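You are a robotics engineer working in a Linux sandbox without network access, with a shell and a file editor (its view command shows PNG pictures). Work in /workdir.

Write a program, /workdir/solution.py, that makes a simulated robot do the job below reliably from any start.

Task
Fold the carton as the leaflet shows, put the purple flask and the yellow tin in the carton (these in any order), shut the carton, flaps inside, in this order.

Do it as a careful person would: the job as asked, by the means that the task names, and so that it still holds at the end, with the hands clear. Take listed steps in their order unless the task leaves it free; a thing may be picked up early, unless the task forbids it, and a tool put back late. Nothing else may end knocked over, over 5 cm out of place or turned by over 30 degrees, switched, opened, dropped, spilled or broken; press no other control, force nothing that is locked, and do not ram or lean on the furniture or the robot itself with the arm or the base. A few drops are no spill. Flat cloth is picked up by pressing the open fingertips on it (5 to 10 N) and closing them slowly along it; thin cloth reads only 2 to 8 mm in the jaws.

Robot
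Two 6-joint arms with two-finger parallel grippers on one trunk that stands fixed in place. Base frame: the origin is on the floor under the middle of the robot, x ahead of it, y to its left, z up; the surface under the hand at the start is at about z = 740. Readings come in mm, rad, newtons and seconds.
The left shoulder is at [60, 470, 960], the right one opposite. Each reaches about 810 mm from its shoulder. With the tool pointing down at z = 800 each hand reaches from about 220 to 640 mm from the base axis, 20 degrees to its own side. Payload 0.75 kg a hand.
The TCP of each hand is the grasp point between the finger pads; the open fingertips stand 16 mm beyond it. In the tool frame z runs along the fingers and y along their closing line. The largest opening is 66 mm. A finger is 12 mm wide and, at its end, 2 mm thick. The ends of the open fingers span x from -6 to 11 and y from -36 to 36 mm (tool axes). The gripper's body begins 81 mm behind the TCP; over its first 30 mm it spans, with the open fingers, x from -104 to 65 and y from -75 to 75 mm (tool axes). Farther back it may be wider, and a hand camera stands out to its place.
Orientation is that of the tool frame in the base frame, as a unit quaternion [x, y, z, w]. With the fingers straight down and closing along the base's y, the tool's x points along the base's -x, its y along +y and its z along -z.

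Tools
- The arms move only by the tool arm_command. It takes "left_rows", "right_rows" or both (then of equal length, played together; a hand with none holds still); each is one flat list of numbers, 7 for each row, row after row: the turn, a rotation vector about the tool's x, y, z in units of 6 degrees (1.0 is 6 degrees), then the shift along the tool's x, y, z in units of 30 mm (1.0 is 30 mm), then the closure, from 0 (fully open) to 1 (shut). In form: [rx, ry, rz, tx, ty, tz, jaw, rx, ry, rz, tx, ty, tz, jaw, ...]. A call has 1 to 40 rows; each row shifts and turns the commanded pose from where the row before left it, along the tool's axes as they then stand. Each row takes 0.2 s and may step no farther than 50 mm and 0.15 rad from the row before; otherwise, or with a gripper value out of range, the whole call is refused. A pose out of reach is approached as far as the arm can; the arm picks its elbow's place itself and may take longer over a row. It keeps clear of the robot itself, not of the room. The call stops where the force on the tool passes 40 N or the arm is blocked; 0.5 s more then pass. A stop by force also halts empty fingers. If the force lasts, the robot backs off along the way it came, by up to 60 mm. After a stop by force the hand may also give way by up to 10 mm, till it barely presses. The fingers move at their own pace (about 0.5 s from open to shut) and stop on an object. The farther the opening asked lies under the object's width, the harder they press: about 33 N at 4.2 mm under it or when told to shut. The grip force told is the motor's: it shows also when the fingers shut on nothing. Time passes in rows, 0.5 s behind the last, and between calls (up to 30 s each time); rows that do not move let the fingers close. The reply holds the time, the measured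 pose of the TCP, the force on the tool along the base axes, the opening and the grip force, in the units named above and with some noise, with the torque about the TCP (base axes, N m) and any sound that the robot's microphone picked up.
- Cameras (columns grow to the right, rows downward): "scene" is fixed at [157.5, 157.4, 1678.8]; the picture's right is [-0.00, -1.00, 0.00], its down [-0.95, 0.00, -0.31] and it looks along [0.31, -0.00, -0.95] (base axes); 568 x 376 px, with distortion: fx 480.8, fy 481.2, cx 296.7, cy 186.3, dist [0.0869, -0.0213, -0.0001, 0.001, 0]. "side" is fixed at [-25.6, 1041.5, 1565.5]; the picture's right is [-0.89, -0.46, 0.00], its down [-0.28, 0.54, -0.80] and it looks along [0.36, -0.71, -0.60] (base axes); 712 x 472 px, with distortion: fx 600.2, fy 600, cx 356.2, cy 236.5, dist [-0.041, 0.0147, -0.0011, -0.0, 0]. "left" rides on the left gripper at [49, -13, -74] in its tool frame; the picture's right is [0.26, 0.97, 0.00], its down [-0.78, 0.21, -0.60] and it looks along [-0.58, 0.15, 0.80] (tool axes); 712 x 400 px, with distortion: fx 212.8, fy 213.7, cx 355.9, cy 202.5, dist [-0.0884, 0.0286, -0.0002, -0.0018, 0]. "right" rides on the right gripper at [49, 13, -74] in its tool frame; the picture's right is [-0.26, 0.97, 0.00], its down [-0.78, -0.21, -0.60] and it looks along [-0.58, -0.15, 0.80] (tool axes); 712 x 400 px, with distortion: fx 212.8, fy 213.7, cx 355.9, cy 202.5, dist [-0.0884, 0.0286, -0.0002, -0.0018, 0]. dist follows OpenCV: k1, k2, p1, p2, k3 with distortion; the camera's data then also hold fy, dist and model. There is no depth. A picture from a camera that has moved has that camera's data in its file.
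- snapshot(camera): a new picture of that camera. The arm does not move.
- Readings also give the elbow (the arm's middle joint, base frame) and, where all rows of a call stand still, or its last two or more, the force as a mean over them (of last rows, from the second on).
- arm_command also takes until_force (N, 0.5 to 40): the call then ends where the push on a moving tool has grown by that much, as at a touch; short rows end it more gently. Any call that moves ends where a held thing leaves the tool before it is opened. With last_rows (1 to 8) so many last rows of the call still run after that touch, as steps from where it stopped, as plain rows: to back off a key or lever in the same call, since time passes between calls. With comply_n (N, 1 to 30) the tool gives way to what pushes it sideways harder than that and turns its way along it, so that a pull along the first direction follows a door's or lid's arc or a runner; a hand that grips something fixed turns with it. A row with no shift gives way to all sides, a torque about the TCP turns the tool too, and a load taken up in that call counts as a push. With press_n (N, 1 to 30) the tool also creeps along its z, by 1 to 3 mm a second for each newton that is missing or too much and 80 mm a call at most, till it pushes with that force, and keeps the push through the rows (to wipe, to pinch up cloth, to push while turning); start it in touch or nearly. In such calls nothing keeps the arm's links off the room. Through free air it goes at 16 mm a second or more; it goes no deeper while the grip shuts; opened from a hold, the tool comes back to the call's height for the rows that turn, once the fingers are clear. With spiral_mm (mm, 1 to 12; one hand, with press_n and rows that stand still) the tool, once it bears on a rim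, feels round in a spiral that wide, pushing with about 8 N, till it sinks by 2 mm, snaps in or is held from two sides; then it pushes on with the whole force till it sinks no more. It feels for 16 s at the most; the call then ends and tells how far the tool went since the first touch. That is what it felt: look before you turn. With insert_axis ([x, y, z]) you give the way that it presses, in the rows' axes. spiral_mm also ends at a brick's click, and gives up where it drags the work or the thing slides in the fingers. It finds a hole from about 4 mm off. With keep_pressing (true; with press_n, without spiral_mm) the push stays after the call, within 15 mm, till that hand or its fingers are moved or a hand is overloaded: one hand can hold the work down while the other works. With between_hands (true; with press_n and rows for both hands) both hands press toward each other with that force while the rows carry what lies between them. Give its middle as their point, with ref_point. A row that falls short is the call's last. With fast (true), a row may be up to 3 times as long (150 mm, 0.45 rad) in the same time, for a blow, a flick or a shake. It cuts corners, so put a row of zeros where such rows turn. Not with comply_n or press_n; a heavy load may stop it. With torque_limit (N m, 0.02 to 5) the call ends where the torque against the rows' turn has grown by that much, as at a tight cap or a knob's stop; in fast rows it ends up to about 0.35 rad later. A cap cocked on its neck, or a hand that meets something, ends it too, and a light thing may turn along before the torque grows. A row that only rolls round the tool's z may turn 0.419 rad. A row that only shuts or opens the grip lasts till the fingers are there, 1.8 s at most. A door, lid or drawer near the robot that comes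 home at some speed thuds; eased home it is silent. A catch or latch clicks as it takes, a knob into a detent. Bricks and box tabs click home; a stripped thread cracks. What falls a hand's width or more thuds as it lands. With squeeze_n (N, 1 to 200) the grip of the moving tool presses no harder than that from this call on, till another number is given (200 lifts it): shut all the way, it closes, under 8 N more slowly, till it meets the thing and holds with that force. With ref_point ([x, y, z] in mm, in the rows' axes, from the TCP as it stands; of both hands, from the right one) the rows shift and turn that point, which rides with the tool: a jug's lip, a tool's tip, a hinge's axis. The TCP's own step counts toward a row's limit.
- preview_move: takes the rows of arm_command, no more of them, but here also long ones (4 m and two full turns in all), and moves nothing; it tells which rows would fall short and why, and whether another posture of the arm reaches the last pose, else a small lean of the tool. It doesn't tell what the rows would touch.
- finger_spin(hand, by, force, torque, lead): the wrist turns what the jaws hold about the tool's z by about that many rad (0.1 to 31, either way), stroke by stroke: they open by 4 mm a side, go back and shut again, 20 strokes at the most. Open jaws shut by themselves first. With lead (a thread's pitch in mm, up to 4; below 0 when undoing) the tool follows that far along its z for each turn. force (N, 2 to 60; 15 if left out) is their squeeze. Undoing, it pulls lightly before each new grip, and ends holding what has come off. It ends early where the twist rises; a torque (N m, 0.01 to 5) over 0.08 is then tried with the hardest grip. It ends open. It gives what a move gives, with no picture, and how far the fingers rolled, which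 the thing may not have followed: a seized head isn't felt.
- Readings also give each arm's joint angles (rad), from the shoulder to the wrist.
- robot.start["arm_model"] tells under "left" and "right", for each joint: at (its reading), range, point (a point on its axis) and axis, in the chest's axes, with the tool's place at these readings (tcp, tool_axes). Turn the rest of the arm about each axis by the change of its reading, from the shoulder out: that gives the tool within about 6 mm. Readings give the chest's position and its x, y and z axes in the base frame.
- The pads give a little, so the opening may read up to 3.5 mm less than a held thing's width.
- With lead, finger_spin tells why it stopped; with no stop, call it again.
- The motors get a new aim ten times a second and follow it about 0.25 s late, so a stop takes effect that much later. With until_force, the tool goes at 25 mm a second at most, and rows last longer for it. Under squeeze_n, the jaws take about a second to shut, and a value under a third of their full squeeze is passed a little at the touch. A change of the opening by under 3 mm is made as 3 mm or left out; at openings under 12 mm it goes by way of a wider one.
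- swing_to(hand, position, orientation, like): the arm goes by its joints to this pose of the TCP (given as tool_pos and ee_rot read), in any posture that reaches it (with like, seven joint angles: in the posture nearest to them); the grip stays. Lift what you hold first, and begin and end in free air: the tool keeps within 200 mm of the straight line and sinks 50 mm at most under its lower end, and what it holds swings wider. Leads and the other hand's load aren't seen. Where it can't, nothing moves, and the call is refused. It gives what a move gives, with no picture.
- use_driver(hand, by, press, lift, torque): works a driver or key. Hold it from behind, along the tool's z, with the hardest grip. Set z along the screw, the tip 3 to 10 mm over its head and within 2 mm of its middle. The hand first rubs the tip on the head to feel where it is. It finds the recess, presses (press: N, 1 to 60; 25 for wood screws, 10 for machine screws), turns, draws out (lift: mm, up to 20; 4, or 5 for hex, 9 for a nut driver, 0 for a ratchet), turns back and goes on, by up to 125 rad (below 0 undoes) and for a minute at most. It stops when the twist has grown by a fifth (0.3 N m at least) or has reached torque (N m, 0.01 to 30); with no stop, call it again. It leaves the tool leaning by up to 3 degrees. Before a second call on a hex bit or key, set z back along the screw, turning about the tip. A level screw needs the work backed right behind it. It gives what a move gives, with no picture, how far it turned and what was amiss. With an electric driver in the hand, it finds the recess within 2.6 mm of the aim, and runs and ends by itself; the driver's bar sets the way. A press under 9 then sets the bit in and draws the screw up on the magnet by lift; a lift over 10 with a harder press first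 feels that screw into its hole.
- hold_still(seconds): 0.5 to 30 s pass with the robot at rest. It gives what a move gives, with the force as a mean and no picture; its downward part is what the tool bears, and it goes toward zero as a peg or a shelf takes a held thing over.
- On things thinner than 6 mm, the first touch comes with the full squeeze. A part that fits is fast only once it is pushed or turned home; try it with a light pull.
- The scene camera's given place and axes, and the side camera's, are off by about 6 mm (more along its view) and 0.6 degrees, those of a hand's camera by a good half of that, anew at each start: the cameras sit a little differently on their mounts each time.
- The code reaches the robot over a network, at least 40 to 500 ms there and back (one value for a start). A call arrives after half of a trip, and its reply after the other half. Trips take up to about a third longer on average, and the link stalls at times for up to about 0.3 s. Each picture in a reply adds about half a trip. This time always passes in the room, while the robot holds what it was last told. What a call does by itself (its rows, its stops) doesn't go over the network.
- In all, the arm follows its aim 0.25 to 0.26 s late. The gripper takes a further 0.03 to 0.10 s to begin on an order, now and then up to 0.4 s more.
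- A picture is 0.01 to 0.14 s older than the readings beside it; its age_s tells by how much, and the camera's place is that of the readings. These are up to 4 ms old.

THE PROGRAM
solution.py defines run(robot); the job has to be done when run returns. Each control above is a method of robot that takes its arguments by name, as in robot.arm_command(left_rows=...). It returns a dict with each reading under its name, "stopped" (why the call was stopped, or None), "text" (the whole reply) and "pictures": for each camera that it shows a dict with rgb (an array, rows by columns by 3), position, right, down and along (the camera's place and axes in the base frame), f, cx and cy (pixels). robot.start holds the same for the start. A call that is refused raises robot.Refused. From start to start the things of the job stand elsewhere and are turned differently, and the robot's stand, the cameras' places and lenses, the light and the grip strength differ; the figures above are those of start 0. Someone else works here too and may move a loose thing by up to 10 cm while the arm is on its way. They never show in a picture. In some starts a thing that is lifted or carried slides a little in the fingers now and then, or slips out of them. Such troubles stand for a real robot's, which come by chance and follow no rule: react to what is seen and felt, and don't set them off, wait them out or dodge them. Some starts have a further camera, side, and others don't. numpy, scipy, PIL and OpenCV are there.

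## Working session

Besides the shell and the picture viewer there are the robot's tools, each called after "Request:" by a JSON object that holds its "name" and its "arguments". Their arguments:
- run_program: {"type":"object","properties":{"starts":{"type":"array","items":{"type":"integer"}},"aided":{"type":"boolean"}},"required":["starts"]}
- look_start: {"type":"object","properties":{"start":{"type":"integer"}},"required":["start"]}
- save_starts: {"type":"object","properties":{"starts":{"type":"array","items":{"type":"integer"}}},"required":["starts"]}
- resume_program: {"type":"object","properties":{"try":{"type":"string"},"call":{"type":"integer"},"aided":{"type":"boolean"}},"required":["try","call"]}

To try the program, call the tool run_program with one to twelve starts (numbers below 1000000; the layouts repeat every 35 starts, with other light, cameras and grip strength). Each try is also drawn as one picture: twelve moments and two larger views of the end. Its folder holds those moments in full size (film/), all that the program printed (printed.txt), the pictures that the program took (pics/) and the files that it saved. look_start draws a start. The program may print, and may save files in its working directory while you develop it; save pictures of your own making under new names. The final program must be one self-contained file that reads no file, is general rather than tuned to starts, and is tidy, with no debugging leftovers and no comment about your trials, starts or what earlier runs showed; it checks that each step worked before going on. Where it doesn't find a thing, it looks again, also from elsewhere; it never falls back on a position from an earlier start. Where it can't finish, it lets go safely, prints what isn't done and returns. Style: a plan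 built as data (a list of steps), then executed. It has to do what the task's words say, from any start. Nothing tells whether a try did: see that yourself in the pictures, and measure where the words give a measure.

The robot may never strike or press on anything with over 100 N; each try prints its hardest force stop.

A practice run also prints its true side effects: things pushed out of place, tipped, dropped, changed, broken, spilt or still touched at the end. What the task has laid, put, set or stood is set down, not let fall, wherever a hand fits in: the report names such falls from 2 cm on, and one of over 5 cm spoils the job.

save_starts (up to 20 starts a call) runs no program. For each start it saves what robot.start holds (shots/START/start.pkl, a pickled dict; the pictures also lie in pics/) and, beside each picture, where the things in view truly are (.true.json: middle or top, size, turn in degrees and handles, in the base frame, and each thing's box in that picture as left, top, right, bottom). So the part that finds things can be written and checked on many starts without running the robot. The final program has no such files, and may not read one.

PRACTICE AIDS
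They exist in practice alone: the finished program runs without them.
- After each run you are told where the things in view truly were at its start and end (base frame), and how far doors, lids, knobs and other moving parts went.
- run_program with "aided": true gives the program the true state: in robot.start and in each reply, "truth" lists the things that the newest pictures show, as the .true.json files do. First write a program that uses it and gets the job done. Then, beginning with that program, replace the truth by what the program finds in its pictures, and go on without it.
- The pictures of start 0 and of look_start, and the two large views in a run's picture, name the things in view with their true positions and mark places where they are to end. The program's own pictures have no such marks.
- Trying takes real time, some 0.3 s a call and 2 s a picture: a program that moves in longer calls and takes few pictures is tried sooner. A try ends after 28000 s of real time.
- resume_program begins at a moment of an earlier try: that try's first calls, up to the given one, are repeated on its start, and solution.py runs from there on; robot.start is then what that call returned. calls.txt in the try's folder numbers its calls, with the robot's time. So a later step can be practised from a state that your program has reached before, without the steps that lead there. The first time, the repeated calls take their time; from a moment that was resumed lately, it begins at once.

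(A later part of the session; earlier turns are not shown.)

```bash
cd /workdir; wc -l src/*.py; cat src/1_base.py src/2_things.py
```

```text
   85 src/1_base.py
   93 src/2_things.py
  219 src/3_vision.py
  252 src/4_arm.py
  153 src/5_eyes.py
  232 src/6_hands.py
  542 src/7_job.py
   64 src/8_plan.py
 1640 total
"""Folds a mailer carton, puts the purple flask and the yellow tin in it and shuts it.

Lengths are in mm, forces in N and angles in degrees, but for the joints' (rad). In the carton's own frame the
origin lies under the middle of its floor, Y points to the lid and X across, away from the robot.
"""
import copy
import math
import re
from collections import namedtuple

import cv2
import numpy as np
from scipy.optimize import least_squares
from scipy.spatial.transform import Rotation as Rot

X, Y, Z = np.eye(3)
TABLE = 740.0
TRUNK = 178.0


class Trouble(Exception):
    """A step did not go as it should."""


def expect(condition, complaint):
    if not condition:
        raise Trouble(complaint)


# ---------------------------------------------------------------- geometry

def sin(angle):
    return np.sin(np.radians(angle))


def cos(angle):
    return np.cos(np.radians(angle))


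def unit(v):
    return np.asarray(v, float) / np.linalg.norm(v)


def spun(vector):
    return cv2.Rodrigues(np.asarray(vector, float))[0]


def rot(axis, angle):
    return spun(unit(axis) * math.radians(angle))


def rotvec(R):
    return Rot.from_matrix(R).as_rotvec()


def squared_up(R):
    u, _, vt = np.linalg.svd(R)
    return u @ vt


def wrapped(angle):
    return (angle + 180) % 360 - 180


class Frame:
    """A place and heading on the table; called with points of its own, it gives them in the base frame."""

    def __init__(self, x, y, yaw=0.0):
        self.x, self.y, self.yaw = x, y, wrapped(yaw)
        self.origin, self.R = np.array([x, y, TABLE]), rot(Z, yaw)

    def __call__(self, *P):
        return self.origin + np.array(P[0] if len(P) == 1 else P, float) @ self.R.T

    def local(self, P):
        return (P - self.origin) @ self.R

    def moved(self, dx, dy, dyaw=0.0):
        return Frame(self.x + dx, self.y + dy, self.yaw + dyaw)

    def toward(self, other, share):
        return self.moved(*share * np.array([other.x - self.x, other.y - self.y, wrapped(other.yaw - self.yaw)]))

    def off(self, other):
        return math.hypot(other.x - self.x, other.y - self.y), abs(wrapped(other.yaw - self.yaw))


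# ---------------------------------------------------------------- the things' shapes

THICK = 2.8
HALF = THICK / 2

# An upright prism, hinged on its parent at a crease through point, from which it extends along way.
Part = namedtuple('Part', 'outline parent point way low high', defaults=(None, None, None, 0.0, THICK))


def mirrored(*half):
    return list(half) + [(-x, y) for x, y in reversed(half)]


def blank():
    parts = {
        'base': Part(mirrored((81.5, -74), (81.5, 74))),
        'front': Part(mirrored((81.5, -112), (81.5, -74)), 'base', -74 * Y, -Y),
        'top': Part(mirrored((79, -119), (79, -112)), 'front', -112 * Y, -Y),
        'inner': Part(mirrored((28, -154), (29, -157.5), (61, -157.5), (62, -154), (76, -154), (78.5, -119)),
                      'top', -119 * Y, -Y),
        'back': Part(mirrored((81.5, 74), (81.5, 112)), 'base', 74 * Y, Y),
        'lid': Part(mirrored((77, 112), (77, 250)), 'back', 112 * Y, Y),
        'flap': Part(mirrored((73, 250), (61, 280)), 'lid', 250 * Y, Y),
    }
    for s, where in ((1, 'far'), (-1, 'near')):
        def flipped(*points):
            return [(s * x, y) for x, y in points]
        side = where + ' side'
        parts[side] = Part(flipped((81.5, -71), (119.5, -71), (119.5, 71), (81.5, 71)), 'base', 81.5 * s * X, s * X)
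        parts[where + ' front ear'] = Part(
            flipped((84.5, -118.5), (107.5, -118.5), (118, -99), (118, -71), (84.5, -71)), side, -71 * Y, -Y)
        parts[where + ' back ear'] = Part(
            flipped((84.5, 117), (107.5, 117), (118, 98), (118, 71), (84.5, 71)), side, 71 * Y, Y)
        parts[where + ' wing'] = Part(
            flipped((77, 119), (85, 122.5), (92, 129), (99, 139), (106.5, 153), (106.5, 231), (77, 244)),
            'lid', 77 * s * X, s * X)
    return parts


FLASK = {'body': Part(mirrored((18, -31), (21, -28), (21, 27), (17, 31)), high=26),
         'cap': Part(mirrored((9, 31), (9, 56)), low=6, high=20)}
TIN = {'body': Part([(26.5 * cos(a), 26.5 * sin(a)) for a in range(0, 360, 15)], high=26)}


class Thing:
    """Hinged prisms with a place on the table, their outlines kept as close-set points."""

    def __init__(self, name, parts):
        self.name, self.parts = name, parts
        self.frame, self.angles = None, dict.fromkeys(parts, 0.0)
        rows = []
        for k, part in enumerate(parts.values()):
            corners = np.array(part.outline, float)
            for a, b in zip(corners, np.roll(corners, -1, 0)):
                n = max(1, round(np.linalg.norm(b - a) / 4))
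                rows += [(k, i > 0 or n == 1, *a + (b - a) * i / n, *unit(b - a), part.low, part.high) for i in range(n)]
        rows = np.array(rows)
        self.owner, self.plain = rows[:, 0].astype(int), rows[:, 1] > 0
        self.flat = np.array([rows[:, [2, 3, 6]], rows[:, [2, 3, 7]], np.c_[rows[:, 2:4] + rows[:, 4:6], rows[:, 6]]])

    def borne_by(self, *names):
        """Tells for each point whether it moves with one of these hinges."""
        names = set(names)
        for name, part in self.parts.items():
            if part.parent in names:
                names.add(name)
        return np.array([name in names for name in self.parts])[self.owner]

    def shape(self, angles=None):
        """The points of the lower faces, of the upper faces and a step along the outline, in the thing's frame."""
        angles, placed = {**self.angles, **(angles or {})}, {}
        for name, part in self.parts.items():
            R, t = placed.get(part.parent, (np.eye(3), np.zeros(3)))
            if part.parent:
                T = spun(math.radians(angles[name]) * np.array([part.way[1], -part.way[0], 0]))
                pivot = part.point + HALF * Z
                R, t = R @ T, t + R @ (pivot - T @ pivot)
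            placed[name] = R, t
        R, t = (np.array(v)[self.owner] for v in zip(*placed.values()))
        return np.einsum('nij,knj->kni', R, self.flat) + t

    def draw(self, uv, size, chosen=None):
        """The mask of the parts whose lower and upper outlines lie at these pixels."""
        mask = np.zeros(size, np.uint8)
        for k, part in enumerate(self.parts.values()):
            own = self.owner == k
            if chosen is None or chosen[own][0]:
                for s in np.linspace(0, 1, 2 + int((part.high - part.low) / 6)):
                    outline = np.clip(uv[0, own] * (1 - s) + uv[1, own] * s, -3000, 3000)
                    cv2.fillPoly(mask, [np.round(outline * 8).astype(np.int32)], 1, shift=3)
        return mask
```

```bash
cd /workdir; cat src/3_vision.py src/5_eyes.py
```

```text
# ---------------------------------------------------------------- pictures

class Map:
    """A grid over the table; rows run along the base's x, columns along its y."""

    def __init__(self, x, y, pitch):
        self.corner, self.pitch = np.array([x[0], y[0]]), pitch
        self.x, self.y = np.meshgrid(np.arange(*x, pitch), np.arange(*y, pitch), indexing='ij')
        self.size = self.x.shape

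    def points(self, height=0.0):
        return np.stack([self.x, self.y, np.full(self.size, TABLE + height)], -1)

    def cells(self, P):
        return ((P[..., :2] - self.corner) / self.pitch)[..., ::-1]

    def cover(self, areas, frame):
        """The cells within any of these rectangles of a frame."""
        x, y, _ = np.moveaxis(frame.local(self.points()), 2, 0)
        return np.any([(x0 <= x) & (x <= x1) & (y0 <= y) & (y <= y1) for x0, x1, y0, y1 in areas], 0)

    def clearance(self, taken):
        """How far each cell is from the taken ones; below zero within them."""
        outside, inside = (cv2.distanceTransform(mask.astype(np.uint8), cv2.DIST_L2, 5) for mask in (~taken, taken))
        return (outside - inside) * self.pitch


def sample(image, uv):
    uv = np.asarray(uv, np.float32)
    shape, uv = uv.shape[:-1], uv.reshape(-1, uv.shape[-2], 2)
    values = cv2.remap(image.astype(np.float32, copy=False), uv[..., 0], uv[..., 1], cv2.INTER_LINEAR)
    return values.reshape(shape + image.shape[2:])


def grown(mask, cells):
    return cv2.dilate(mask.astype(np.uint8), cv2.getStructuringElement(cv2.MORPH_ELLIPSE, (2 * cells + 1,) * 2))


class View:
    """A picture with its camera (R's rows: right, down, along) and its colours, judged against the table's."""

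    def __init__(self, picture, pose=None, fingers=()):
        self.p, self.R = pose or self.given(picture)
        self.focus = np.array([picture['f'], picture.get('fy', picture['f'])])
        self.middle = np.array([picture['cx'], picture['cy']])
        self.dist = np.array(picture.get('dist', np.zeros(5)), float)
        self.rgb = cv2.GaussianBlur(np.asarray(picture['rgb'], np.float32), (0, 0), .7) + 3
        self.size = self.rgb.shape[:2]
        logs = np.log(self.rgb)
        tones = np.dstack([logs[..., 0] - logs[..., 1], logs[..., 2] - logs[..., 1], logs[..., 1]])
        red, blue, light = np.moveaxis(tones - self.table_tone(tones), 2, 0)
        hidden = np.zeros(self.size, np.uint8)
        for finger in fingers:
            cv2.fillConvexPoly(hidden, cv2.convexHull(self.project(finger).astype(np.int32)), 1)
        light = self.light = np.where((grown(hidden, 12) > 0) & (light < -.35), -9, light)
        glare = (self.rgb[..., 0] > 238) | (self.rgb[..., 0] > 210) & (tones[..., 0] > -.03) & (red > .05)
        brown = (blue < -.03) & (blue > -.3 - red) & (light > -1.2)
        self.table = (red < .12) & (blue > -.3) & (blue < .3 + .2 * light) & (light > -1.2) & ~glare
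        self.card, self.bleached = brown & (red > .16), brown & glare
        self.yellow = ~self.table & (blue < -.03 - red) & ((red < .45) | (blue < -1)) & (light > -1.2)
        self.purple = (red + blue > .42) & (blue > .03) & (blue < red + .05) & (abs(light + 3) < 2.8)
        self.pale = ~self.table & ~self.card & (light > -.3)

    @staticmethod
    def given(picture):
        axes = np.array([picture['right'], picture['down'], picture['along']], float)
        return np.array(picture['position'], float), squared_up(axes)

    def table_tone(self, tones):
        """The table and the card make two peaks in redness, a known way apart."""
        seen = sample(tones, self.project(Map((230, 570), (-130, 340), 4).points())).reshape(-1, 3)
        seen = seen[seen[:, 2] > 4.3]
        trial = np.arange(-.3, .04, .01)
        near = [np.exp(-((seen[:, :1] - trial - lead) / .04) ** 2).sum(0) for lead in (0, .32)]
        best = trial[np.argmax(np.sqrt(near[0]) + .6 * np.sqrt(near[1]))]
        table = seen[abs(seen[:, 0] - best) < .05]
        return np.median(table, 0) if len(table) > 30 else np.array([best if len(seen) > 30 else -.15, -.16, 5])

    def project(self, P, twist=None):
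        p, R = (self.p, self.R) if twist is None else self.twisted(twist)
        c = (P - p) @ R.T
        xy = c[..., :2] / np.maximum(c[..., 2:], np.linalg.norm(c[..., :2], axis=-1, keepdims=True) / 3 + 1e-6)
        x, y = xy[..., 0], xy[..., 1]
        k1, k2, p1, p2, k3 = self.dist
        r2 = x * x + y * y
        s = np.minimum(r2, 4.5)
        gain = 1 + s * (k1 + s * (k2 + s * k3))
        return self.middle + self.focus * np.stack([x * gain + 2 * p1 * x * y + p2 * (r2 + 2 * x * x),
                                                    y * gain + 2 * p2 * x * y + p1 * (r2 + 2 * y * y)], -1)

    def twisted(self, twist):
        return self.p + twist[:3], self.R @ spun(twist[3:]).T

    def placed(self, p, R):
        view = copy.copy(self)
        view.p, view.R = p, R
        return view

    def matter(self, thing):
        """How much each pixel speaks for being part of the thing, from -1 to 1."""
        if thing.name == 'carton':
            return (self.card | self.bleached).astype(np.float32) - self.table
        if thing.name == 'yellow tin':
            votes = np.select([self.yellow, self.table | self.purple, self.card, self.pale], [1, -1, -.7, .8], -.2)
        else:
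            votes = np.select([self.purple, self.table, self.yellow, self.card, self.pale], [1, -1, 0, -.9, .7], .1)
        return votes.astype(np.float32)


def search(view, thing, guess, span, turns):
    """The frame within span of the guess whose silhouette best covers the thing's colours, and how well (to 1)."""
    shape = thing.shape()[:2]
    radius = np.linalg.norm(shape[..., :2], axis=-1).max() + 20
    pitch, level = max(1.5, radius / 80), shape[..., 2].mean()
    wide = Map((guess.x - radius - span, guess.x + radius + span), (guess.y - radius - span, guess.y + radius + span), pitch)
    own = Map((guess.x - radius, guess.x + radius), (guess.y - radius, guess.y + radius), pitch)
    matter = sample(view.matter(thing), view.project(wide.points(level)))
    found = []
    for turn in turns:
        rays = guess.moved(0, 0, turn)(shape) - view.p
        mask = thing.draw(own.cells(view.p + rays * (TABLE + level - view.p[2]) / np.minimum(rays[..., 2:], -5)), own.size)
        rim = grown(mask, 7) - grown(mask, 1)
        stencil = (.6 * mask / max(mask.sum(), 1) - .4 * rim / max(rim.sum(), 1)).astype(np.float32)
        _, score, _, (column, row) = cv2.minMaxLoc(cv2.matchTemplate(matter, stencil, cv2.TM_CCORR))
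        found.append((score, guess.moved(row * pitch - span, column * pitch - span, turn)))
    score, frame = max(found, key=lambda pair: pair[0])
    return frame, score


Fit = namedtuple('Fit', 'frame twist shift covariance agreed denied')


def fit(view, thing, frame, camera_doubt, frame_doubt, hinges=(), ignored=(), steps=(2, 1, 1, .5)):
    """Draws the thing's silhouette onto its border with the table, by moving camera, thing and hinges.

    Each may move by about its doubt: a matrix that makes the camera's twist, the frame's spread, and 3 degrees.
    """
    used = thing.plain & ~thing.borne_by(*ignored)
    matter = view.matter(thing)
    layers = np.dstack([matter > 0, view.table, view.rgb]).astype(np.float32)

    def state(x):
        return frame.moved(*x[6:9] * frame_doubt), camera_doubt @ x[:6]

    def pixels(x):
        place, twist = state(x)
        return view.project(place(thing.shape({h: thing.angles[h] + 3 * v for h, v in zip(hinges, x[9:])})), twist)

    x = np.zeros(9 + len(hinges))
    for step in steps:
        uv = pixels(x)
        face, index, normal = silhouette(view, thing, uv, used)
        if len(index) < 8:
            return Fit(frame, np.zeros(6), np.zeros(6), np.eye(6), 0, 0)
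        at = uv[face, index]
        miss, found = border(layers, at, normal, step)
        slopes = np.array([((pixels(x + .01 * d)[face, index] - at) * normal).sum(1) / .01 for d in np.eye(len(x))]).T
        change, noise = np.zeros(len(x)), max(1.5 * step, .7)
        for scale in (6, 3, 1.5, 1, 1):
            weight = found / (1 + ((slopes @ change - miss) / noise / scale) ** 2) / (2 * noise) ** 2
            information = slopes.T * weight @ slopes + np.eye(len(x))
            change = np.linalg.solve(information, slopes.T @ (weight * miss) - x)
        x += change
    agreed = found & (abs(slopes @ change - miss) < 1.5)
    within, beyond = (sample(np.dstack([matter, view.light]), at + d * normal) for d in (-5, 5))
    denied = (within[:, 0] < -.5) | (beyond[:, 0] > .5) & (abs(within[:, 1] - beyond[:, 1]) < .15)
    denied = len(np.unique(at[denied & ~agreed] // 5, axis=0))
    return Fit(*state(x), x[:6], np.linalg.inv(information)[:6, :6], agreed.sum(), denied)


def silhouette(view, thing, uv, used):
    """The outline points that border on the background: their face, their number and the way out of the thing."""
    along = uv[2] - uv[0]
    across = along[:, ::-1] * [1, -1] / (np.linalg.norm(along, axis=1, keepdims=True) + 1e-9)
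    index, normal = np.tile(np.arange(len(across)), 2), np.r_[across, -across]
    face = (((uv[1] - uv[0])[index] * normal).sum(1) > 0).astype(int)
    at, mask = uv[face, index], thing.draw(uv, view.size)
    keep = used[index] & (at > 3).all(1) & (at < np.array(view.size[::-1]) - 4).all(1)
    keep &= sample(mask, at + 2.5 * normal) + sample(mask, at + 5 * normal) < .1
    return face[keep], index[keep], normal[keep]


def border(layers, at, normal, step, count=11):
    """How far along each normal the thing's colour gives way to the table's, and whether it does."""
    lag = max(1, round(2 / step))
    k = np.arange(-count - lag - 1, count + lag + 2)
    profile = sample(layers, at[:, None] + normal[:, None] * (k * step)[:, None])
    inside, table, rgb = profile[..., 0], profile[..., 1], profile[..., 2:]

    def shifted(values, by):
        return values[:, lag + 1 + by:lag + 2 + by + 2 * count]
    gate = (shifted(inside, -lag) + shifted(inside, -lag - 1) > 1.2) & (shifted(table, lag) + shifted(table, lag + 1) > 1.2)
    rise = np.linalg.norm(shifted(rgb, 1) - shifted(rgb, -1), axis=2)
    turning = .3 + np.maximum(shifted(table, lag // 2 + 1) - shifted(table, -(lag // 2) - 1), 0)
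    score = gate * rise * turning * np.exp(-.5 * np.linspace(-1, 1, 2 * count + 1) ** 2)
    best, rows = np.clip(score.argmax(1), 1, 2 * count - 1), np.arange(len(at))
    a, b, c = (rise[rows, best + d] for d in (-1, 0, 1))
    fine = np.clip(.5 * (a - c) / np.minimum(a - 2 * b + c, -1e-6), -1, 1)
    return (best - count + fine) * step, score[rows, best] > 0


def best_angle(view, thing, name, angles):
    """That angle of a hinge at which the parts on it best cover the card's colour and follow the picture's edges."""
    moving, matter = thing.borne_by(name), view.matter(thing)
    own = thing.plain & (thing.owner == list(thing.parts).index(name))
    others = thing.draw(view.project(thing.frame(thing.shape()[:2])), view.size, ~moving)
    light = np.where(view.light > -9, view.light, np.nan).astype(np.float32)
    scores = []
    for angle in angles:
        uv = view.project(thing.frame(thing.shape({name: angle})))
        covered = (thing.draw(uv, view.size, moving) > others) * matter
        along = uv[2, own] - uv[0, own]
        length = np.linalg.norm(along, axis=1, keepdims=True) + 1e-9
        across = along[:, ::-1] * [1, -1] / length
        rise = [np.nan_to_num(abs(sample(light, at + 1.2 * across) - sample(light, at - 1.2 * across))) for at in uv[:2, own]]
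        scores.append(covered.sum() / length.mean() ** 2 / 16 + np.tanh(np.array(rise) / .08).sum() / 2)
    return float(angles[np.argmax(scores)])


# ---------------------------------------------------------------- keeping track of things

SLACK = np.radians([.2, .2, .25, .35, .3, .7])
CORNER = np.array([7.3, OPENING / 2, 16])

# One picture of the flat blank: the joints, and the camera's pose in the carton's frame with its covariance.
Sighting = namedtuple('Sighting', 'arm q view p R covariance')


def eye_jacobian(arm, q):
    _, R, J = arm.pose(q)
    return np.vstack([J[:3] + np.cross(J[3:].T, R @ arm.mount[0]).T, J[3:]])


def finger_corners(arm, views):
    """Where a corner of each open fingertip lies in this hand's pictures."""
    background, lens = np.max([view.rgb[..., 1] for view in views], 0), views[0].placed(*arm.given_mount)
    found = []
    for mirror in ([1, 1, 1], [1, -1, 1]):
        corner, *edges = lens.project((CORNER + [[0, 0, 0], [-5, 0, 0], [1, 1.5, -5]]) * mirror)
        uv = corner + np.dstack(np.meshgrid(*[np.arange(-32, 32, .25)] * 2))
        patch = sample(background, uv)
        _, labels, stats, _ = cv2.connectedComponentsWithStats((patch < np.percentile(patch, [2, 70]).mean()).astype(np.uint8))
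        finger = uv[labels == 1 + stats[1:, cv2.CC_STAT_AREA].argmax()]
        found.append(finger[(finger @ sum(unit(corner - edge) for edge in edges)).argmax()])
    return np.array(found)


def calibrate(arms, sightings, guess):
    """Finds the joints' offsets, the cameras' mounts and the blank's place that best explain the sightings."""
    doubt = np.r_[np.tile(np.r_[np.radians([1.2, .8, .8, 2.5, 1.2, 2.5]), [3.5] * 3, [.006] * 3], 2), 15, 15, 1.5]
    views = {arm: [s.view for s in sightings if s.arm is arm] for arm in arms}
    corners = {arm: finger_corners(arm, views[arm]) for arm in arms}
    bent, weights = [s.q + FLEX * s.arm.chain.weight(s.q) for s in sightings], []
    for s in sightings:
        J = eye_jacobian(s.arm, s.q) * SLACK * .6
        weights.append(np.linalg.inv(np.linalg.cholesky(.3 * s.covariance + J @ J.T + np.diag([.2] * 3 + [.001] * 3) ** 2)))

    def adopt(z):
        x = z * doubt
        for arm, own in zip(arms, x[:24].reshape(2, 12)):
            arm.calibrated = arm.offset = own[:6]
            arm.mount = arm.given_mount[0] + own[6:9], spun(own[9:]) @ arm.given_mount[1]
        return guess.moved(*x[24:])

    def misses(z):
        frame, parts = adopt(z), [z]
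        for s, q, weight in zip(sightings, bent, weights):
            p, R = s.arm.chain.forward(q + s.arm.offset)[:2]
            turn = cv2.Rodrigues(R @ s.arm.mount[1].T @ s.R @ frame.R.T)[0].ravel()
            parts.append(weight @ np.r_[p + R @ s.arm.mount[0] - frame(s.p), turn])
        for arm in arms:
            seen = views[arm][0].placed(*arm.mount).project(CORNER * [[1, 1, 1], [1, -1, 1]])
            parts.append((seen - corners[arm]).ravel() / .6)
        return np.concatenate(parts)

    best = least_squares(misses, np.zeros(len(doubt)), loss='soft_l1', f_scale=2)
    expect(np.median(abs(best.fun)) < 1.5, 'the pictures of the blank do not agree')
    return adopt(best.x)


class Eyes:
    """Knows where the carton and the things for it are, how far its creases are bent and where the table is free."""

    def __init__(self, rig):
        self.rig, self.confirmed = rig, False
        self.twists = {camera: np.zeros(6) for camera in ('scene', 'side') if camera in rig.robot.start['pictures']}
        self.carton, self.tin, self.flask = Thing('carton', blank()), Thing('yellow tin', TIN), Thing('purple flask', FLASK)
        self.room = Map((150, 750), (-500, 560), 4)
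        self.free = np.zeros(self.room.size, bool)

    def fixed_view(self, camera):
        view = View(self.rig.picture(camera))
        return view.placed(*view.twisted(self.twists[camera]))

    def hand_view(self, arm):
        picture = self.rig.picture(arm.name)
        eye, axes = View.given(picture)
        R = axes.T @ arm.given_mount[1]
        arm.q, arm.offset = arm.chain.inverse(eye - R @ arm.given_mount[0], R, arm.q)[0], arm.calibrated
        expect(np.linalg.norm(arm.lag()) < 20, f'the {arm.name} hand has not come to its place')
        p, R, _ = arm.pose(arm.q)
        fingers = [p + ((FINGER + arm.opening / 2 * Y) * [1, s, 1]) @ R.T for s in (1, -1)]
        return View(picture, (p + R @ arm.mount[0], arm.mount[1] @ R.T), fingers)

    def spot(self, view, thing, guess=Frame(450, 0), span=300):
        """Looks for a thing within span of the guess and tells whether it is there."""
        turns, fine = ([0], [0]) if thing is self.tin else (range(0, 360, 6), range(-5, 6))
        if thing is self.carton and thing.frame:
            turns = thing.frame.yaw - guess.yaw + np.arange(-72, 73, 6)
        frame, score = search(view, thing, search(view, thing, guess, span, turns)[0], 8, fine)
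        if score > .5:
            thing.frame = frame
            if thing is self.carton:
                self.follow(view, np.zeros((6, 6)), steps=(1, 1, .5, .5))
        return score > .5

    def tell_apart(self, states):
        """Gives the carton that set of angles with which it best fits the picture from above, and returns it."""
        view = self.fixed_view('scene')

        def match(state):
            self.carton.angles.update(state)
            return search(view, self.carton, self.carton.frame, 100, range(-12, 13, 3))[1]

        best = max(states, key=match)
        self.carton.angles.update(best)
        return best

    def sight(self, arm):
        """Takes the camera's pose from a picture of the flat blank, if that shows it well."""
        view, doubt = self.hand_view(arm), np.diag([15] * 3 + [.07] * 3)
        frame = search(view, self.carton, self.carton.frame, 40, range(-8, 9, 2))[0]
        found = fit(view, self.carton, frame, doubt, np.zeros(3), steps=(6, 6, 4, 3, 2, 1, 1, .5, .5))
        if found.agreed > 50 and found.denied < .1 * found.agreed:
            p, R = view.twisted(found.twist)
            return Sighting(arm, arm.q, view, frame.local(p), R @ frame.R, doubt @ found.covariance @ doubt)

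    def follow(self, view, camera_doubt, unsure=(), steps=(4, 3, 2, 1, 1, .5)):
        """Brings the carton's place up to date from a view; gives the fit, or None if the view does not show it."""
        bent = [name for name, angle in self.carton.angles.items() if angle and name not in unsure]
        found = fit(view, self.carton, self.carton.frame, camera_doubt, np.array([4, 4, 1.5]), bent, unsure, steps)
        if found.agreed > 15 and found.denied < .3 * found.agreed and found.frame.off(self.carton.frame)[0] < 12:
            self.carton.frame = found.frame
            return found

    def look(self, arm, *unsure):
        """Finds the carton with a hand's camera, and so also where that hand is; gives the view.

        A view that shows too little of it is passed over only where other cameras have confirmed its place.
        """
        view = self.hand_view(arm)
        found = self.follow(view, eye_jacobian(arm, arm.q) * SLACK, unsure)
        if not found:
            expect(self.confirmed, f'the {arm.name} camera does not show the carton')
            return view
        arm.offset = arm.calibrated + found.shift * SLACK
        return view.placed(*view.twisted(found.twist))

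    def measure(self, view, name):
        """Finds how far a crease is bent."""
        self.carton.angles[name] = best_angle(view, self.carton, name, np.arange(0, 97 if name == 'lid' else 136, 1.5))
        return self.carton.angles[name]

    def chart(self, view):
        """Adds the bare table that this view shows to the free room, with what the job's own things cover."""
        bare = view.table.copy()
        for thing in (self.carton, self.tin, self.flask):
            bare |= grown(thing.draw(view.project(thing.frame(thing.shape()[:2])), view.size), 5) > 0
        seen = sample(bare, view.project(self.room.points())) > .5
        self.free |= grown(1 - grown(seen, 1), 1) == 0
```

```bash
cd /workdir; cat src/4_arm.py src/6_hands.py
```

```text
# ---------------------------------------------------------------- the arms

HANDS = ('left', 'right')
JOINTS = [0, 1, 3, 4, 5, 6]
OPENING = 66.0
TIP = np.array([2.5, 0, 16])
FINGER = np.array([(x, y, z) for z, xs, ys in ((16, (-3, 8), (0, 2)), (-50, (-15, 22), (-3, 38)), (-75, (-25, 22), (-5, 45)))
                   for x in xs for y in ys], float)

# Per joint: stiffness (N m/rad), sag under the arm's weight (rad/N m), the friction's dead band (rad, and rad/N m),
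# the give that the readings miss (rad/N m) and the load's share in turning the friction round.
STIFF = np.array([150, 265, 240, 55, 90, 15.])
SAG = np.array([0, 2.4, 1.5, 5, 2, 0]) / 1000
BAND = np.array([3, 8, 4, 3, 4.6, 3.8]) / 1000
BAND_LOAD = np.array([0, 1.2, 1, 0, 0, 0]) / 1000
FLEX = np.radians([0, -.025, .06, .1, .05, 0])
GIVE = np.array([1, 1, 1.5, 2, 2, 2]) / 1000


def attitude(toward, tilt, camera):
    """The tool leans by tilt from straight down, its fingers toward one way, its camera on another side."""
    z = unit(toward) * sin(tilt) - Z * cos(tilt)
    x = unit(camera - z * np.dot(camera, z))
    return np.column_stack([x, np.cross(z, x), z])


def fingertip(R, way, gap=OPENING):
    """The inner edge of the end of that finger which lies toward way, in the tool's frame."""
    return TIP + np.sign(R[:, 1] @ way) * gap / 2 * Y


class Chain:
    """An arm's kinematics."""

    def __init__(self, model, chest):
        self.at = np.array(model['at'])[JOINTS]
        self.range = np.array(model['range'])[JOINTS]
        self.point = np.array(model['point'])[JOINTS] + chest
        self.axis = np.array([unit(model['axis'][j]) for j in JOINTS])
        self.tcp = np.array(model['tcp']) + chest
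        self.R = squared_up(np.array(model['tool_axes']).T)

    def forward(self, q):
        """The tool's place and axes, its Jacobian and a point of each joint."""
        R, t, points, axes = np.eye(3), np.zeros(3), np.empty((6, 3)), np.empty((6, 3))
        for j in range(6):
            points[j], axes[j] = R @ self.point[j] + t, R @ self.axis[j]
            R = R @ spun(self.axis[j] * (q[j] - self.at[j]))
            t = points[j] - R @ self.point[j]
        p = R @ self.tcp + t
        return p, R @ self.R, np.vstack([np.cross(axes, p - points).T, axes.T]), points

    def inverse(self, p, R, q):
        scale = np.array([1, 1, 1, 200, 200, 200.])
        for _ in range(60):
            p1, R1, J, _ = self.forward(q)
            miss = np.r_[p - p1, cv2.Rodrigues(R @ R1.T)[0].ravel()] * scale
            if np.linalg.norm(miss) < .02:
                break
            J = J * scale[:, None]
            step = np.linalg.solve(J.T @ J + 20 * np.eye(6), J.T @ miss)
            q = np.clip(q + step / max(1, np.abs(step).max() / .3), *self.range.T)
        return q, np.linalg.norm(miss)

    def weight(self, q):
        """The torques (N m) that the arm's own weight puts on its joints."""
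        _, R, J, points = self.forward(q)
        shoulder, elbow, wrist = points[[1, 2, 4]]
        places = np.array([shoulder, shoulder + .74 * (elbow - shoulder), elbow + .35 * (wrist - elbow),
                           elbow + .84 * (wrist - elbow), wrist + R[:, 2] * 47, wrist + R[:, 2] * 95 - R[:, 0] * 12])
        masses = np.array([0, .8, .79, .32, .41, .75])[:, None]
        moment = np.cumsum((masses * places)[::-1], 0)[::-1] - np.cumsum(masses[::-1], 0)[::-1] * points
        return -9.81e-3 * (J[3] * moment[:, 1] - J[4] * moment[:, 0])


class Arm:
    """Turns wishes for a point of the tool (place, force) into rows, allowing for sag, friction and give.

    q holds the joints as read and aim as wished, way how far each one's friction has turned round, and offset their
    error as last seen. The fingers are told the lesser of gap, which the moves reckon with, and clench.
    """

    def __init__(self, name, start):
        self.name, self.side = name, 1 if name == 'left' else -1
        self.chain = Chain(start['arm_model'][name], np.array(start['chest position']))
        self.calibrated, self.offset, self.way, self.load = np.zeros((4, 6))
        self.tip, self.gap, self.clench, self.force, self.rows = TIP, OPENING, OPENING, np.zeros(3), []
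        (p, R), (eye, axes) = self.read(start), View.given(start['pictures'][name])
        self.given_mount = self.mount = R.T @ (eye - p), axes @ R
        self.aim, self.sent = self.q, (p, R, 0)

    def read(self, reply):
        p, R = np.array(reply[self.name + '_tool_pos']), Rot.from_quat(reply[self.name + '_ee_rot']).as_matrix()
        self.q = self.chain.inverse(p, R, np.array(reply[self.name + '_joint angles'])[JOINTS])[0]
        self.opening = reply[self.name + '_opening']
        return p, R

    def pose(self, q):
        return self.chain.forward(q + self.offset + FLEX * self.chain.weight(q))[:3]

    def wish(self):
        p, R, _ = self.pose(self.aim)
        return p + R @ self.tip

    def lag(self):
        """From where the tool's point is wished to where it is."""
        p, R, _ = self.pose(self.q)
        return p + R @ self.tip - self.wish()

    def stretch(self, P, R):
        """How far from its shoulder, seen from above, the wrist is when the fingertips are at P."""
        return np.linalg.norm((P - 216 * R[:, 2] - self.chain.point[1])[..., :2], axis=-1)

    def solve(self, p, R, q):
        q, miss = self.chain.inverse(p, R, q + self.offset)
        q = q - self.offset
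        return q - FLEX * self.chain.weight(q), miss

    def posture(self, p, R):
        way = p - 200 * R[:, 2] - self.chain.point[1]
        waist = -self.side * math.atan2(way[1], way[0])
        found = [self.solve(p, R, np.array([waist, .5, 1.5, a, .9, b])) for a in (-.8, .8) for b in (-1.5, 1.5)]
        return min([q for q, miss in found if miss < 1 and q[4] > 0], key=lambda q: abs(q[3]) + .3 * abs(q[5]), default=None)

    def jaw(self):
        return np.clip(1 - min(self.gap, self.clench) / OPENING, 0, 1)

    def row(self, q, gap, force):
        """Queues the command that brings the joints to q against the arm's weight, their friction and this force."""
        _, R, J, _ = self.chain.forward(q)
        g = self.chain.weight(q)
        load = J.T @ np.r_[force, np.cross(R @ self.tip, force)] / 1000
        self.way = np.clip(self.way + (q - self.aim + GIVE * (load - self.load)) / .0007, -1, 1)
        self.aim, self.gap, self.force, self.load = q, gap, force, load
        p1, R1 = self.chain.forward(q - SAG * g + (BAND + BAND_LOAD * np.abs(g)) * self.way + load / STIFF)[:2]
        p0, R0, _ = self.rows[-1] if self.rows else self.sent
        spin = rotvec(R0.T @ R1)
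        n = int(max(np.linalg.norm(spin) / .145, np.linalg.norm(p1 - p0) / 48)) + 1
        self.rows += [(p0 + (p1 - p0) * s, R0 @ spun(spin * s), self.jaw()) for s in np.arange(1, n + 1) / n]

    def to(self, P=None, R=None, tip=None, gap=None, force=None, step=20, rows=1):
        """Queues a straight move of the tool's point tip to P, the force on the work changing evenly."""
        p0, R0, _ = self.pose(self.aim)
        tip0, gap0, force0 = self.tip, self.gap, self.force
        gap = gap0 if gap is None else gap
        if tip is None:
            tip = tip0 * [1, (gap + 1e-6) / (gap0 + 1e-6), 1]
        else:
            tip0 = np.array(tip, float) * [1, (gap0 + 1e-6) / (gap + 1e-6), 1]
        P0 = p0 + R0 @ tip0
        P, R = P0 if P is None else P, R0 if R is None else R
        force = force0 if force is None else np.array(force, float)
        spin = rotvec(R0.T @ R)
        n = math.ceil(max(rows, np.linalg.norm(P - P0) / step, np.linalg.norm(spin) / .08,
                          np.linalg.norm(force - force0) / 4) - 1e-6)
        for s in np.arange(1, n + 1) / n:
            Rk, self.tip = R0 @ spun(spin * s), tip0 + (tip - tip0) * s
            q, miss = self.solve(P0 + (P - P0) * s - Rk @ self.tip, Rk, self.aim)
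            expect(miss < 1, f'the {self.name} hand cannot reach {P.round()}')
            self.row(q, gap0 + (gap - gap0) * s, force0 + (force - force0) * s)

    def swing(self, P, R, tip=TIP, gap=OPENING):
        """Queues a move through free air along which the joints turn evenly."""
        self.tip = np.array(tip, float)
        q0, q1 = self.aim, self.posture(P - R @ self.tip, R)
        expect(q1 is not None, f'the {self.name} hand cannot reach {P.round()}')
        n = math.ceil(max(1, np.abs((q1 - q0) / [.07, .07, .08, .12, .12, .12]).max()))
        for s in np.arange(1, n + 1) / n:
            self.row(q0 + (q1 - q0) * s, gap, np.zeros(3))

    def wait(self, rows):
        self.rows += [(*(self.rows[-1] if self.rows else self.sent)[:2], self.jaw())] * rows

    def encode(self, rows):
        flat = []
        for p, R, jaw in rows:
            p0, R0, _ = self.sent
            flat += [*np.degrees(rotvec(R0.T @ R)) / 6, *R0.T @ (p - p0) / 30, jaw]
            self.sent = p, R, jaw
        return [float(v) for v in flat]


class Rig:
    """Both arms and the link to the robot."""

    def __init__(self, robot):
        self.robot, self.clicks = robot, 0
        self.arms = [Arm(name, robot.start) for name in HANDS]

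    def listen(self, reply):
        self.clicks += len(re.findall(r'\bclick\b', reply['text']))
        return reply

    def read(self, reply):
        self.listen(reply)
        for arm in self.arms:
            arm.read(reply)

    def command(self, poses):
        """Makes these the poses that the arms' next rows count from; a stop of either arm undoes that for both."""
        for _ in range(3):
            stops = []
            for arm, (p, R, *_) in zip(self.arms, poses):
                arm.sent = p, R, arm.jaw()
                reply = self.robot.swing_to(hand=arm.name, position=p.tolist(), like=np.insert(arm.q, 2, 0).tolist(),
                                            orientation=Rot.from_matrix(R).as_quat().tolist())
                self.read(reply)
                stops.append(reply['stopped'])
            if not any(stops):
                return
        raise Trouble('the arms do not come to rest')

    def anchor(self):
        """Drops what is queued and starts afresh from where the hands are."""
        for arm in self.arms:
            arm.aim, arm.force, arm.rows = arm.q, np.zeros(3), []
            arm.way, arm.load = np.zeros((2, 6))
        self.command([arm.chain.forward(arm.q - SAG * arm.chain.weight(arm.q)) for arm in self.arms])

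    def align(self):
        n = max(len(arm.rows) for arm in self.arms)
        for arm in self.arms:
            arm.wait(n - len(arm.rows))
        return n

    def play(self, carrying=False, **options):
        """Sends the queued rows. Card that gives way in the jaws stops a call; the rest is then sent again."""
        moving = [arm for arm in self.arms if arm.rows]
        n, first, rows = self.align(), 0, {}
        for arm in self.arms:
            rows[arm], arm.rows = arm.rows, []
        while first < n:
            reply = self.robot.arm_command(
                **{arm.name + '_rows': arm.encode(rows[arm][first:first + 40]) for arm in moving}, **options)
            self.read(reply)
            if 'left the tool' in (reply['stopped'] or '') and not carrying:
                first += max(int(re.search(r'row (\d+)', reply['text'])[1]) - 1, 1)
                self.command([rows[arm][first - 1] for arm in self.arms])
            else:
                expect(not reply['stopped'], f"a move was cut short: {reply['stopped']}")
                expect('out of reach' not in reply['text'], 'a move went out of reach')
                first += 40

    def pause(self, seconds):
        self.play()
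        self.read(self.robot.hold_still(seconds=seconds))

    def picture(self, camera):
        self.play()
        return self.listen(self.robot.snapshot(camera=camera))['pictures'][camera]


# ---------------------------------------------------------------- what the hands can do

class Crease(namedtuple('Crease', 'name point out width stiff', defaults=(4.5,))):
    """A point of a crease and the panel beyond it; stiff is the push at its edge per 100 degrees."""

    def axes(self, angle):
        return self.out * cos(angle) + Z * sin(angle), Z * cos(angle) - self.out * sin(angle)

    def outside(self, angle, reach):
        """The point of the panel's outer face that far from the crease."""
        along, across = self.axes(angle)
        return self.point + Z * HALF + along * reach - across * HALF


class Hands:
    """Moves that the job's steps are made of."""

    def __init__(self, robot):
        self.rig = Rig(robot)
        self.eyes = Eyes(self.rig)
        self.left, self.right = self.rig.arms
        self.angles = self.eyes.carton.angles

    @property
    def frame(self):
        return self.eyes.carton.frame

    def other(self, arm):
        return self.right if arm is self.left else self.left

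    def nearer(self, P):
        return self.left if P[1] > 0 else self.right

    def rise(self, arm, height):
        if arm.force.any():
            arm.to(force=[0, 0, 0])
        P = arm.wish()
        if P[2] < TABLE + height - 5:
            arm.to(np.r_[P[:2], TABLE + height], step=15)

    def park(self, *arms):
        """Takes the hands, one after the other, up and out to their own sides."""
        for arm in arms:
            P = np.array([330, arm.side * 470, TABLE + 230])
            if np.linalg.norm(arm.wish() - P) > 30:
                self.rig.align()
                self.rise(arm, 120)
                arm.swing(P, attitude(X, 0, -X))
        self.rig.align()

    def views(self):
        """Views of the whole work place, for as long as they are asked for: the fixed cameras', then the hands'."""
        self.park(*self.rig.arms)
        for camera in self.eyes.twists:
            yield self.eyes.fixed_view(camera)
        for x in (330, 440):
            for arm in self.rig.arms:
                arm.swing(np.array([x, arm.side * 90, TABLE + 230]), attitude(X, 18, -X))
                arm.wait(2)
                view = self.eyes.hand_view(arm)
                self.park(arm)
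                yield view

    def find(self, *things):
        for view in self.views():
            things = [thing for thing in things if not self.eyes.spot(view, thing)]
            if not things:
                return view
        raise Trouble(f'the {things[0].name} is not to be seen')

    def hover(self, spot, camera=None):
        """Brings the nearer hand's camera over a spot of the carton, the other hand being parked."""
        arm = self.nearer(self.frame(*spot, 0))
        camera = arm.side * Y if camera is None else camera
        self.rig.align()
        self.rise(arm, 120)
        arm.swing(self.frame(*spot, 135), self.frame.R @ attitude(-camera, 10, camera))
        arm.wait(2)
        return arm

    def inspect(self, names, spot, camera=None):
        """Looks how far these creases are bent; the hands must be off the carton."""
        self.park(self.other(self.nearer(self.frame(*spot, 0))))
        arm = self.hover(spot, camera)
        view = self.eyes.look(arm, *names)
        self.park(arm)
        return [self.eyes.measure(view, name) for name in names]

    def hold(self, arm, spot, tilt=45, gap=OPENING, press=20):
        """Presses both fingertips on the carton, coming from the arm's own side."""
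        R = attitude(-arm.side * Y, tilt, arm.side * Y)
        arm.swing(self.frame(*spot, 110), rot(Z, np.clip(self.frame.yaw, -6, 6)) @ R, [8, 0, 16], gap)
        arm.to(self.frame(*spot, 50))
        arm.wait(2)
        self.eyes.look(arm)
        arm.to(self.frame(*spot, 15), rot(Z, np.clip(self.frame.yaw, -6, 6)) @ R)
        arm.to(self.frame(*spot, THICK), step=4)
        arm.to(force=-press * Z)
        self.rig.align()

    def prise(self, arm, c, camera, peak, firmly):
        """Lifts a flat panel a little: one finger pins the card, the other squeezes the edge and the hand rolls."""
        f, out = self.frame, self.frame.R @ c.out
        edge, squeeze = f(c.outside(0, c.width)), min(2.45 * c.stiff, 11)

        def hand(roll, gap, way):
            R = f.R @ attitude(c.out, roll, camera)
            return R, fingertip(R, way, gap), gap

        arm.to(edge + 5 * out + 8 * Z, *hand(-5, OPENING, out))
        arm.to(edge + 5 * out, step=4)
        arm.to(force=-4 * Z)
        arm.to(edge, force=-4 * Z - 4 * out, step=2)
        arm.to(force=-18 * Z - 4 * out)
        for k in range(1, 9):
            arm.to(edge, *hand(-5 + .8 * k, OPENING - 3.2 * k, out))
            arm.wait(2)
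            self.rig.play(squeeze_n=squeeze)
            gripped = arm.opening > arm.gap + 2.5
            if gripped:
                break
        if gripped:
            pin, lead = c.outside(0, c.width - arm.opening) + Z * THICK, .8 * k - 2.8
            arm.clench = arm.opening - (14 if firmly else 10)
            for angle in np.linspace(0, peak, math.ceil(peak / 6) + 1):
                v = c.outside(angle, c.width) - pin
                roll = math.degrees(math.atan2(v[2], v @ c.out)) + .4 * (angle == 0) + lead
                arm.to(f(pin), *hand(roll, np.linalg.norm(v), -out), force=-20 * Z - min(peak, squeeze - 3) * out, rows=2)
            arm.wait(min(peak // 2, 10))
            self.rig.play(squeeze_n=squeeze + 3 * firmly)
            gripped = arm.opening > arm.clench + 1.5
            arm.clench = arm.opening - 1.5
            arm.to(force=-13 * Z - 4 * out)
        arm.clench = OPENING
        arm.to(gap=min(arm.opening + 3, OPENING), force=-6 * Z, rows=4)
        arm.to(gap=OPENING, rows=4)
        arm.to(edge + 5 * out + (4 + c.width * sin(peak)) * Z, force=[0, 0, 0], tip=hand(0, OPENING, out)[1])
        self.rig.play()
        arm.to(edge + 6 * out + 25 * Z, *hand(-5, OPENING, out))
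        arm.wait(2)
        self.rig.play(squeeze_n=200)
        return gripped

    def lift_edge(self, arm, c, camera, peaks=(30,) * 4):
        """Comes to a panel's edge and sees to it that a fingertip fits under it.

        A narrow panel is eased first with a small lift, which gives the finger a deeper bite for the full one.
        """
        R = self.frame.R @ attitude(c.out, -5, camera)
        arm.swing(self.frame(c.outside(0, c.width + 6) + 100 * Z), R, fingertip(R, self.frame.R @ c.out))
        arm.to(self.frame(c.outside(0, c.width + 6) + 25 * Z))
        arm.wait(2)
        if self.angles[c.name] > 8 and self.eyes.measure(self.eyes.look(arm, c.name), c.name) > 20:
            return
        self.angles[c.name] = 0
        for peak in peaks:
            self.eyes.look(arm)
            if self.prise(arm, c, camera, peak, firmly=peak > peaks[0]) and peak == max(peaks):
                self.angles[c.name] = 12
                self.eyes.look(arm)
                return
        raise Trouble(f'the edge of the {c.name} does not come up')

    def sweep(self, arm, c, hand, first, last):
        """Carries a raised panel from one angle to another with a fingertip that comes from under its edge."""
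        f, most = self.frame, c.width / 2 - 6
        for angle in np.linspace(first, last, int(abs(last - first) / 7) + 2):
            along, across = c.axes(angle)
            depth = np.interp(angle, [45, 80], [min(c.outside(first, c.width)[2], most), most])
            P = c.outside(angle, c.width) - depth * (Z + c.out * .17 if angle < 80 else along)
            force = c.stiff * angle / 100 * across - np.interp(angle, [10, 40, 75], [5, 4, 0]) * along
            arm.to(f(P), *hand(angle), force=f.R @ force * (last > first), step=6, rows=6 if angle == first < last else 1)

    def overbend(self, arm, c, hand, peak):
        """Bends a raised panel so far past its place, and so long, that it springs back to that place."""
        f, holder, first = self.frame, self.other(arm), min(self.angles[c.name], 60)
        peak += 8 * (first > 30)
        holder.to(force=-20 * Z + 3 * f.R @ c.out)
        arm.to(f(c.outside(0, c.width + 6) + 8 * Z), *hand(first))
        arm.to(f(c.outside(0, c.width + 4) + Z), step=2)
        self.sweep(arm, c, hand, first, peak)
        self.rig.pause(5)
        self.sweep(arm, c, hand, peak, .55 * peak)
        arm.to(arm.wish() + f.R @ c.out * 6)
        self.rise(arm, 70)
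        holder.to(force=-20 * Z)
        self.angles[c.name] = .63 * (peak - 12)
        self.rig.play()

    def open_hand(self, c, camera):
        """For sweep: the outer of the open fingers pushes, the other one stands over the carton."""
        def hand(angle):
            R = self.frame.R @ rot(np.cross(camera, Z), np.interp(angle, [15, 70], [0, 15])) @ attitude(-c.out, 6, camera)
            return R, fingertip(R, self.frame.R @ c.out), OPENING
        return hand

    def shut_hand(self, arm, c, camera):
        """For sweep: the shut fingers push from outside. The hand is first turned that way."""
        def hand(angle):
            R = self.frame.R @ attitude(-c.out, np.interp(angle, [30, 100], [30, 40]), camera)
            return R, TIP, 0
        arm.to(self.frame(c.outside(0, c.width + 12) + 45 * Z))
        arm.swing(self.frame(c.outside(0, c.width + 12) + 40 * Z), *hand(0))
        return hand

    def turn_ear(self, arm, s, peak):
        """Bends the ear at this arm's end of a side wall (s: 1 for the far one); the other finger backs that wall."""
        t = arm.side

        def pose(angle, wide=0, backed=False):
            R = self.frame.R @ rot(Y, 6 * (s < 0)) @ attitude(-t * Y, 18, -t * Y)
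            pivot = np.array([s * np.interp(angle, [90, 130], [86, 82]), t * 71, 22])
            along, across = t * Y * cos(angle) - s * X * sin(angle), -t * Y * sin(angle) - s * X * cos(angle)
            P = pivot + along * (34 - .105 * angle) - across * 7.4 + s * X * (2.5 + wide)
            gap = np.interp(angle, [112, 140], [94, 82.4]) - s * P[0] if angle > 90 else 20 + angle / 9
            gap = 81.5 - s * P[0] if backed else gap
            return self.frame(P), R, fingertip(R, -s * self.frame.R[:, 0], gap), gap

        _, *hand = pose(0, 12)
        arm.swing(self.frame(55 * s, 105 * t, 95), *hand)
        arm.wait(2)
        self.eyes.look(arm)
        arm.to(pose(0, 12)[0] + 40 * Z)
        arm.to(*pose(0, 12), step=12)
        for angle in np.linspace(0, peak, 16):
            arm.to(*pose(angle))
        self.rig.pause(5)
        for angle in (140, 128, 116, 105, 95, 85, 75):
            arm.to(*pose(angle, backed=True), rows=2)
        self.rise(arm, 80)
```

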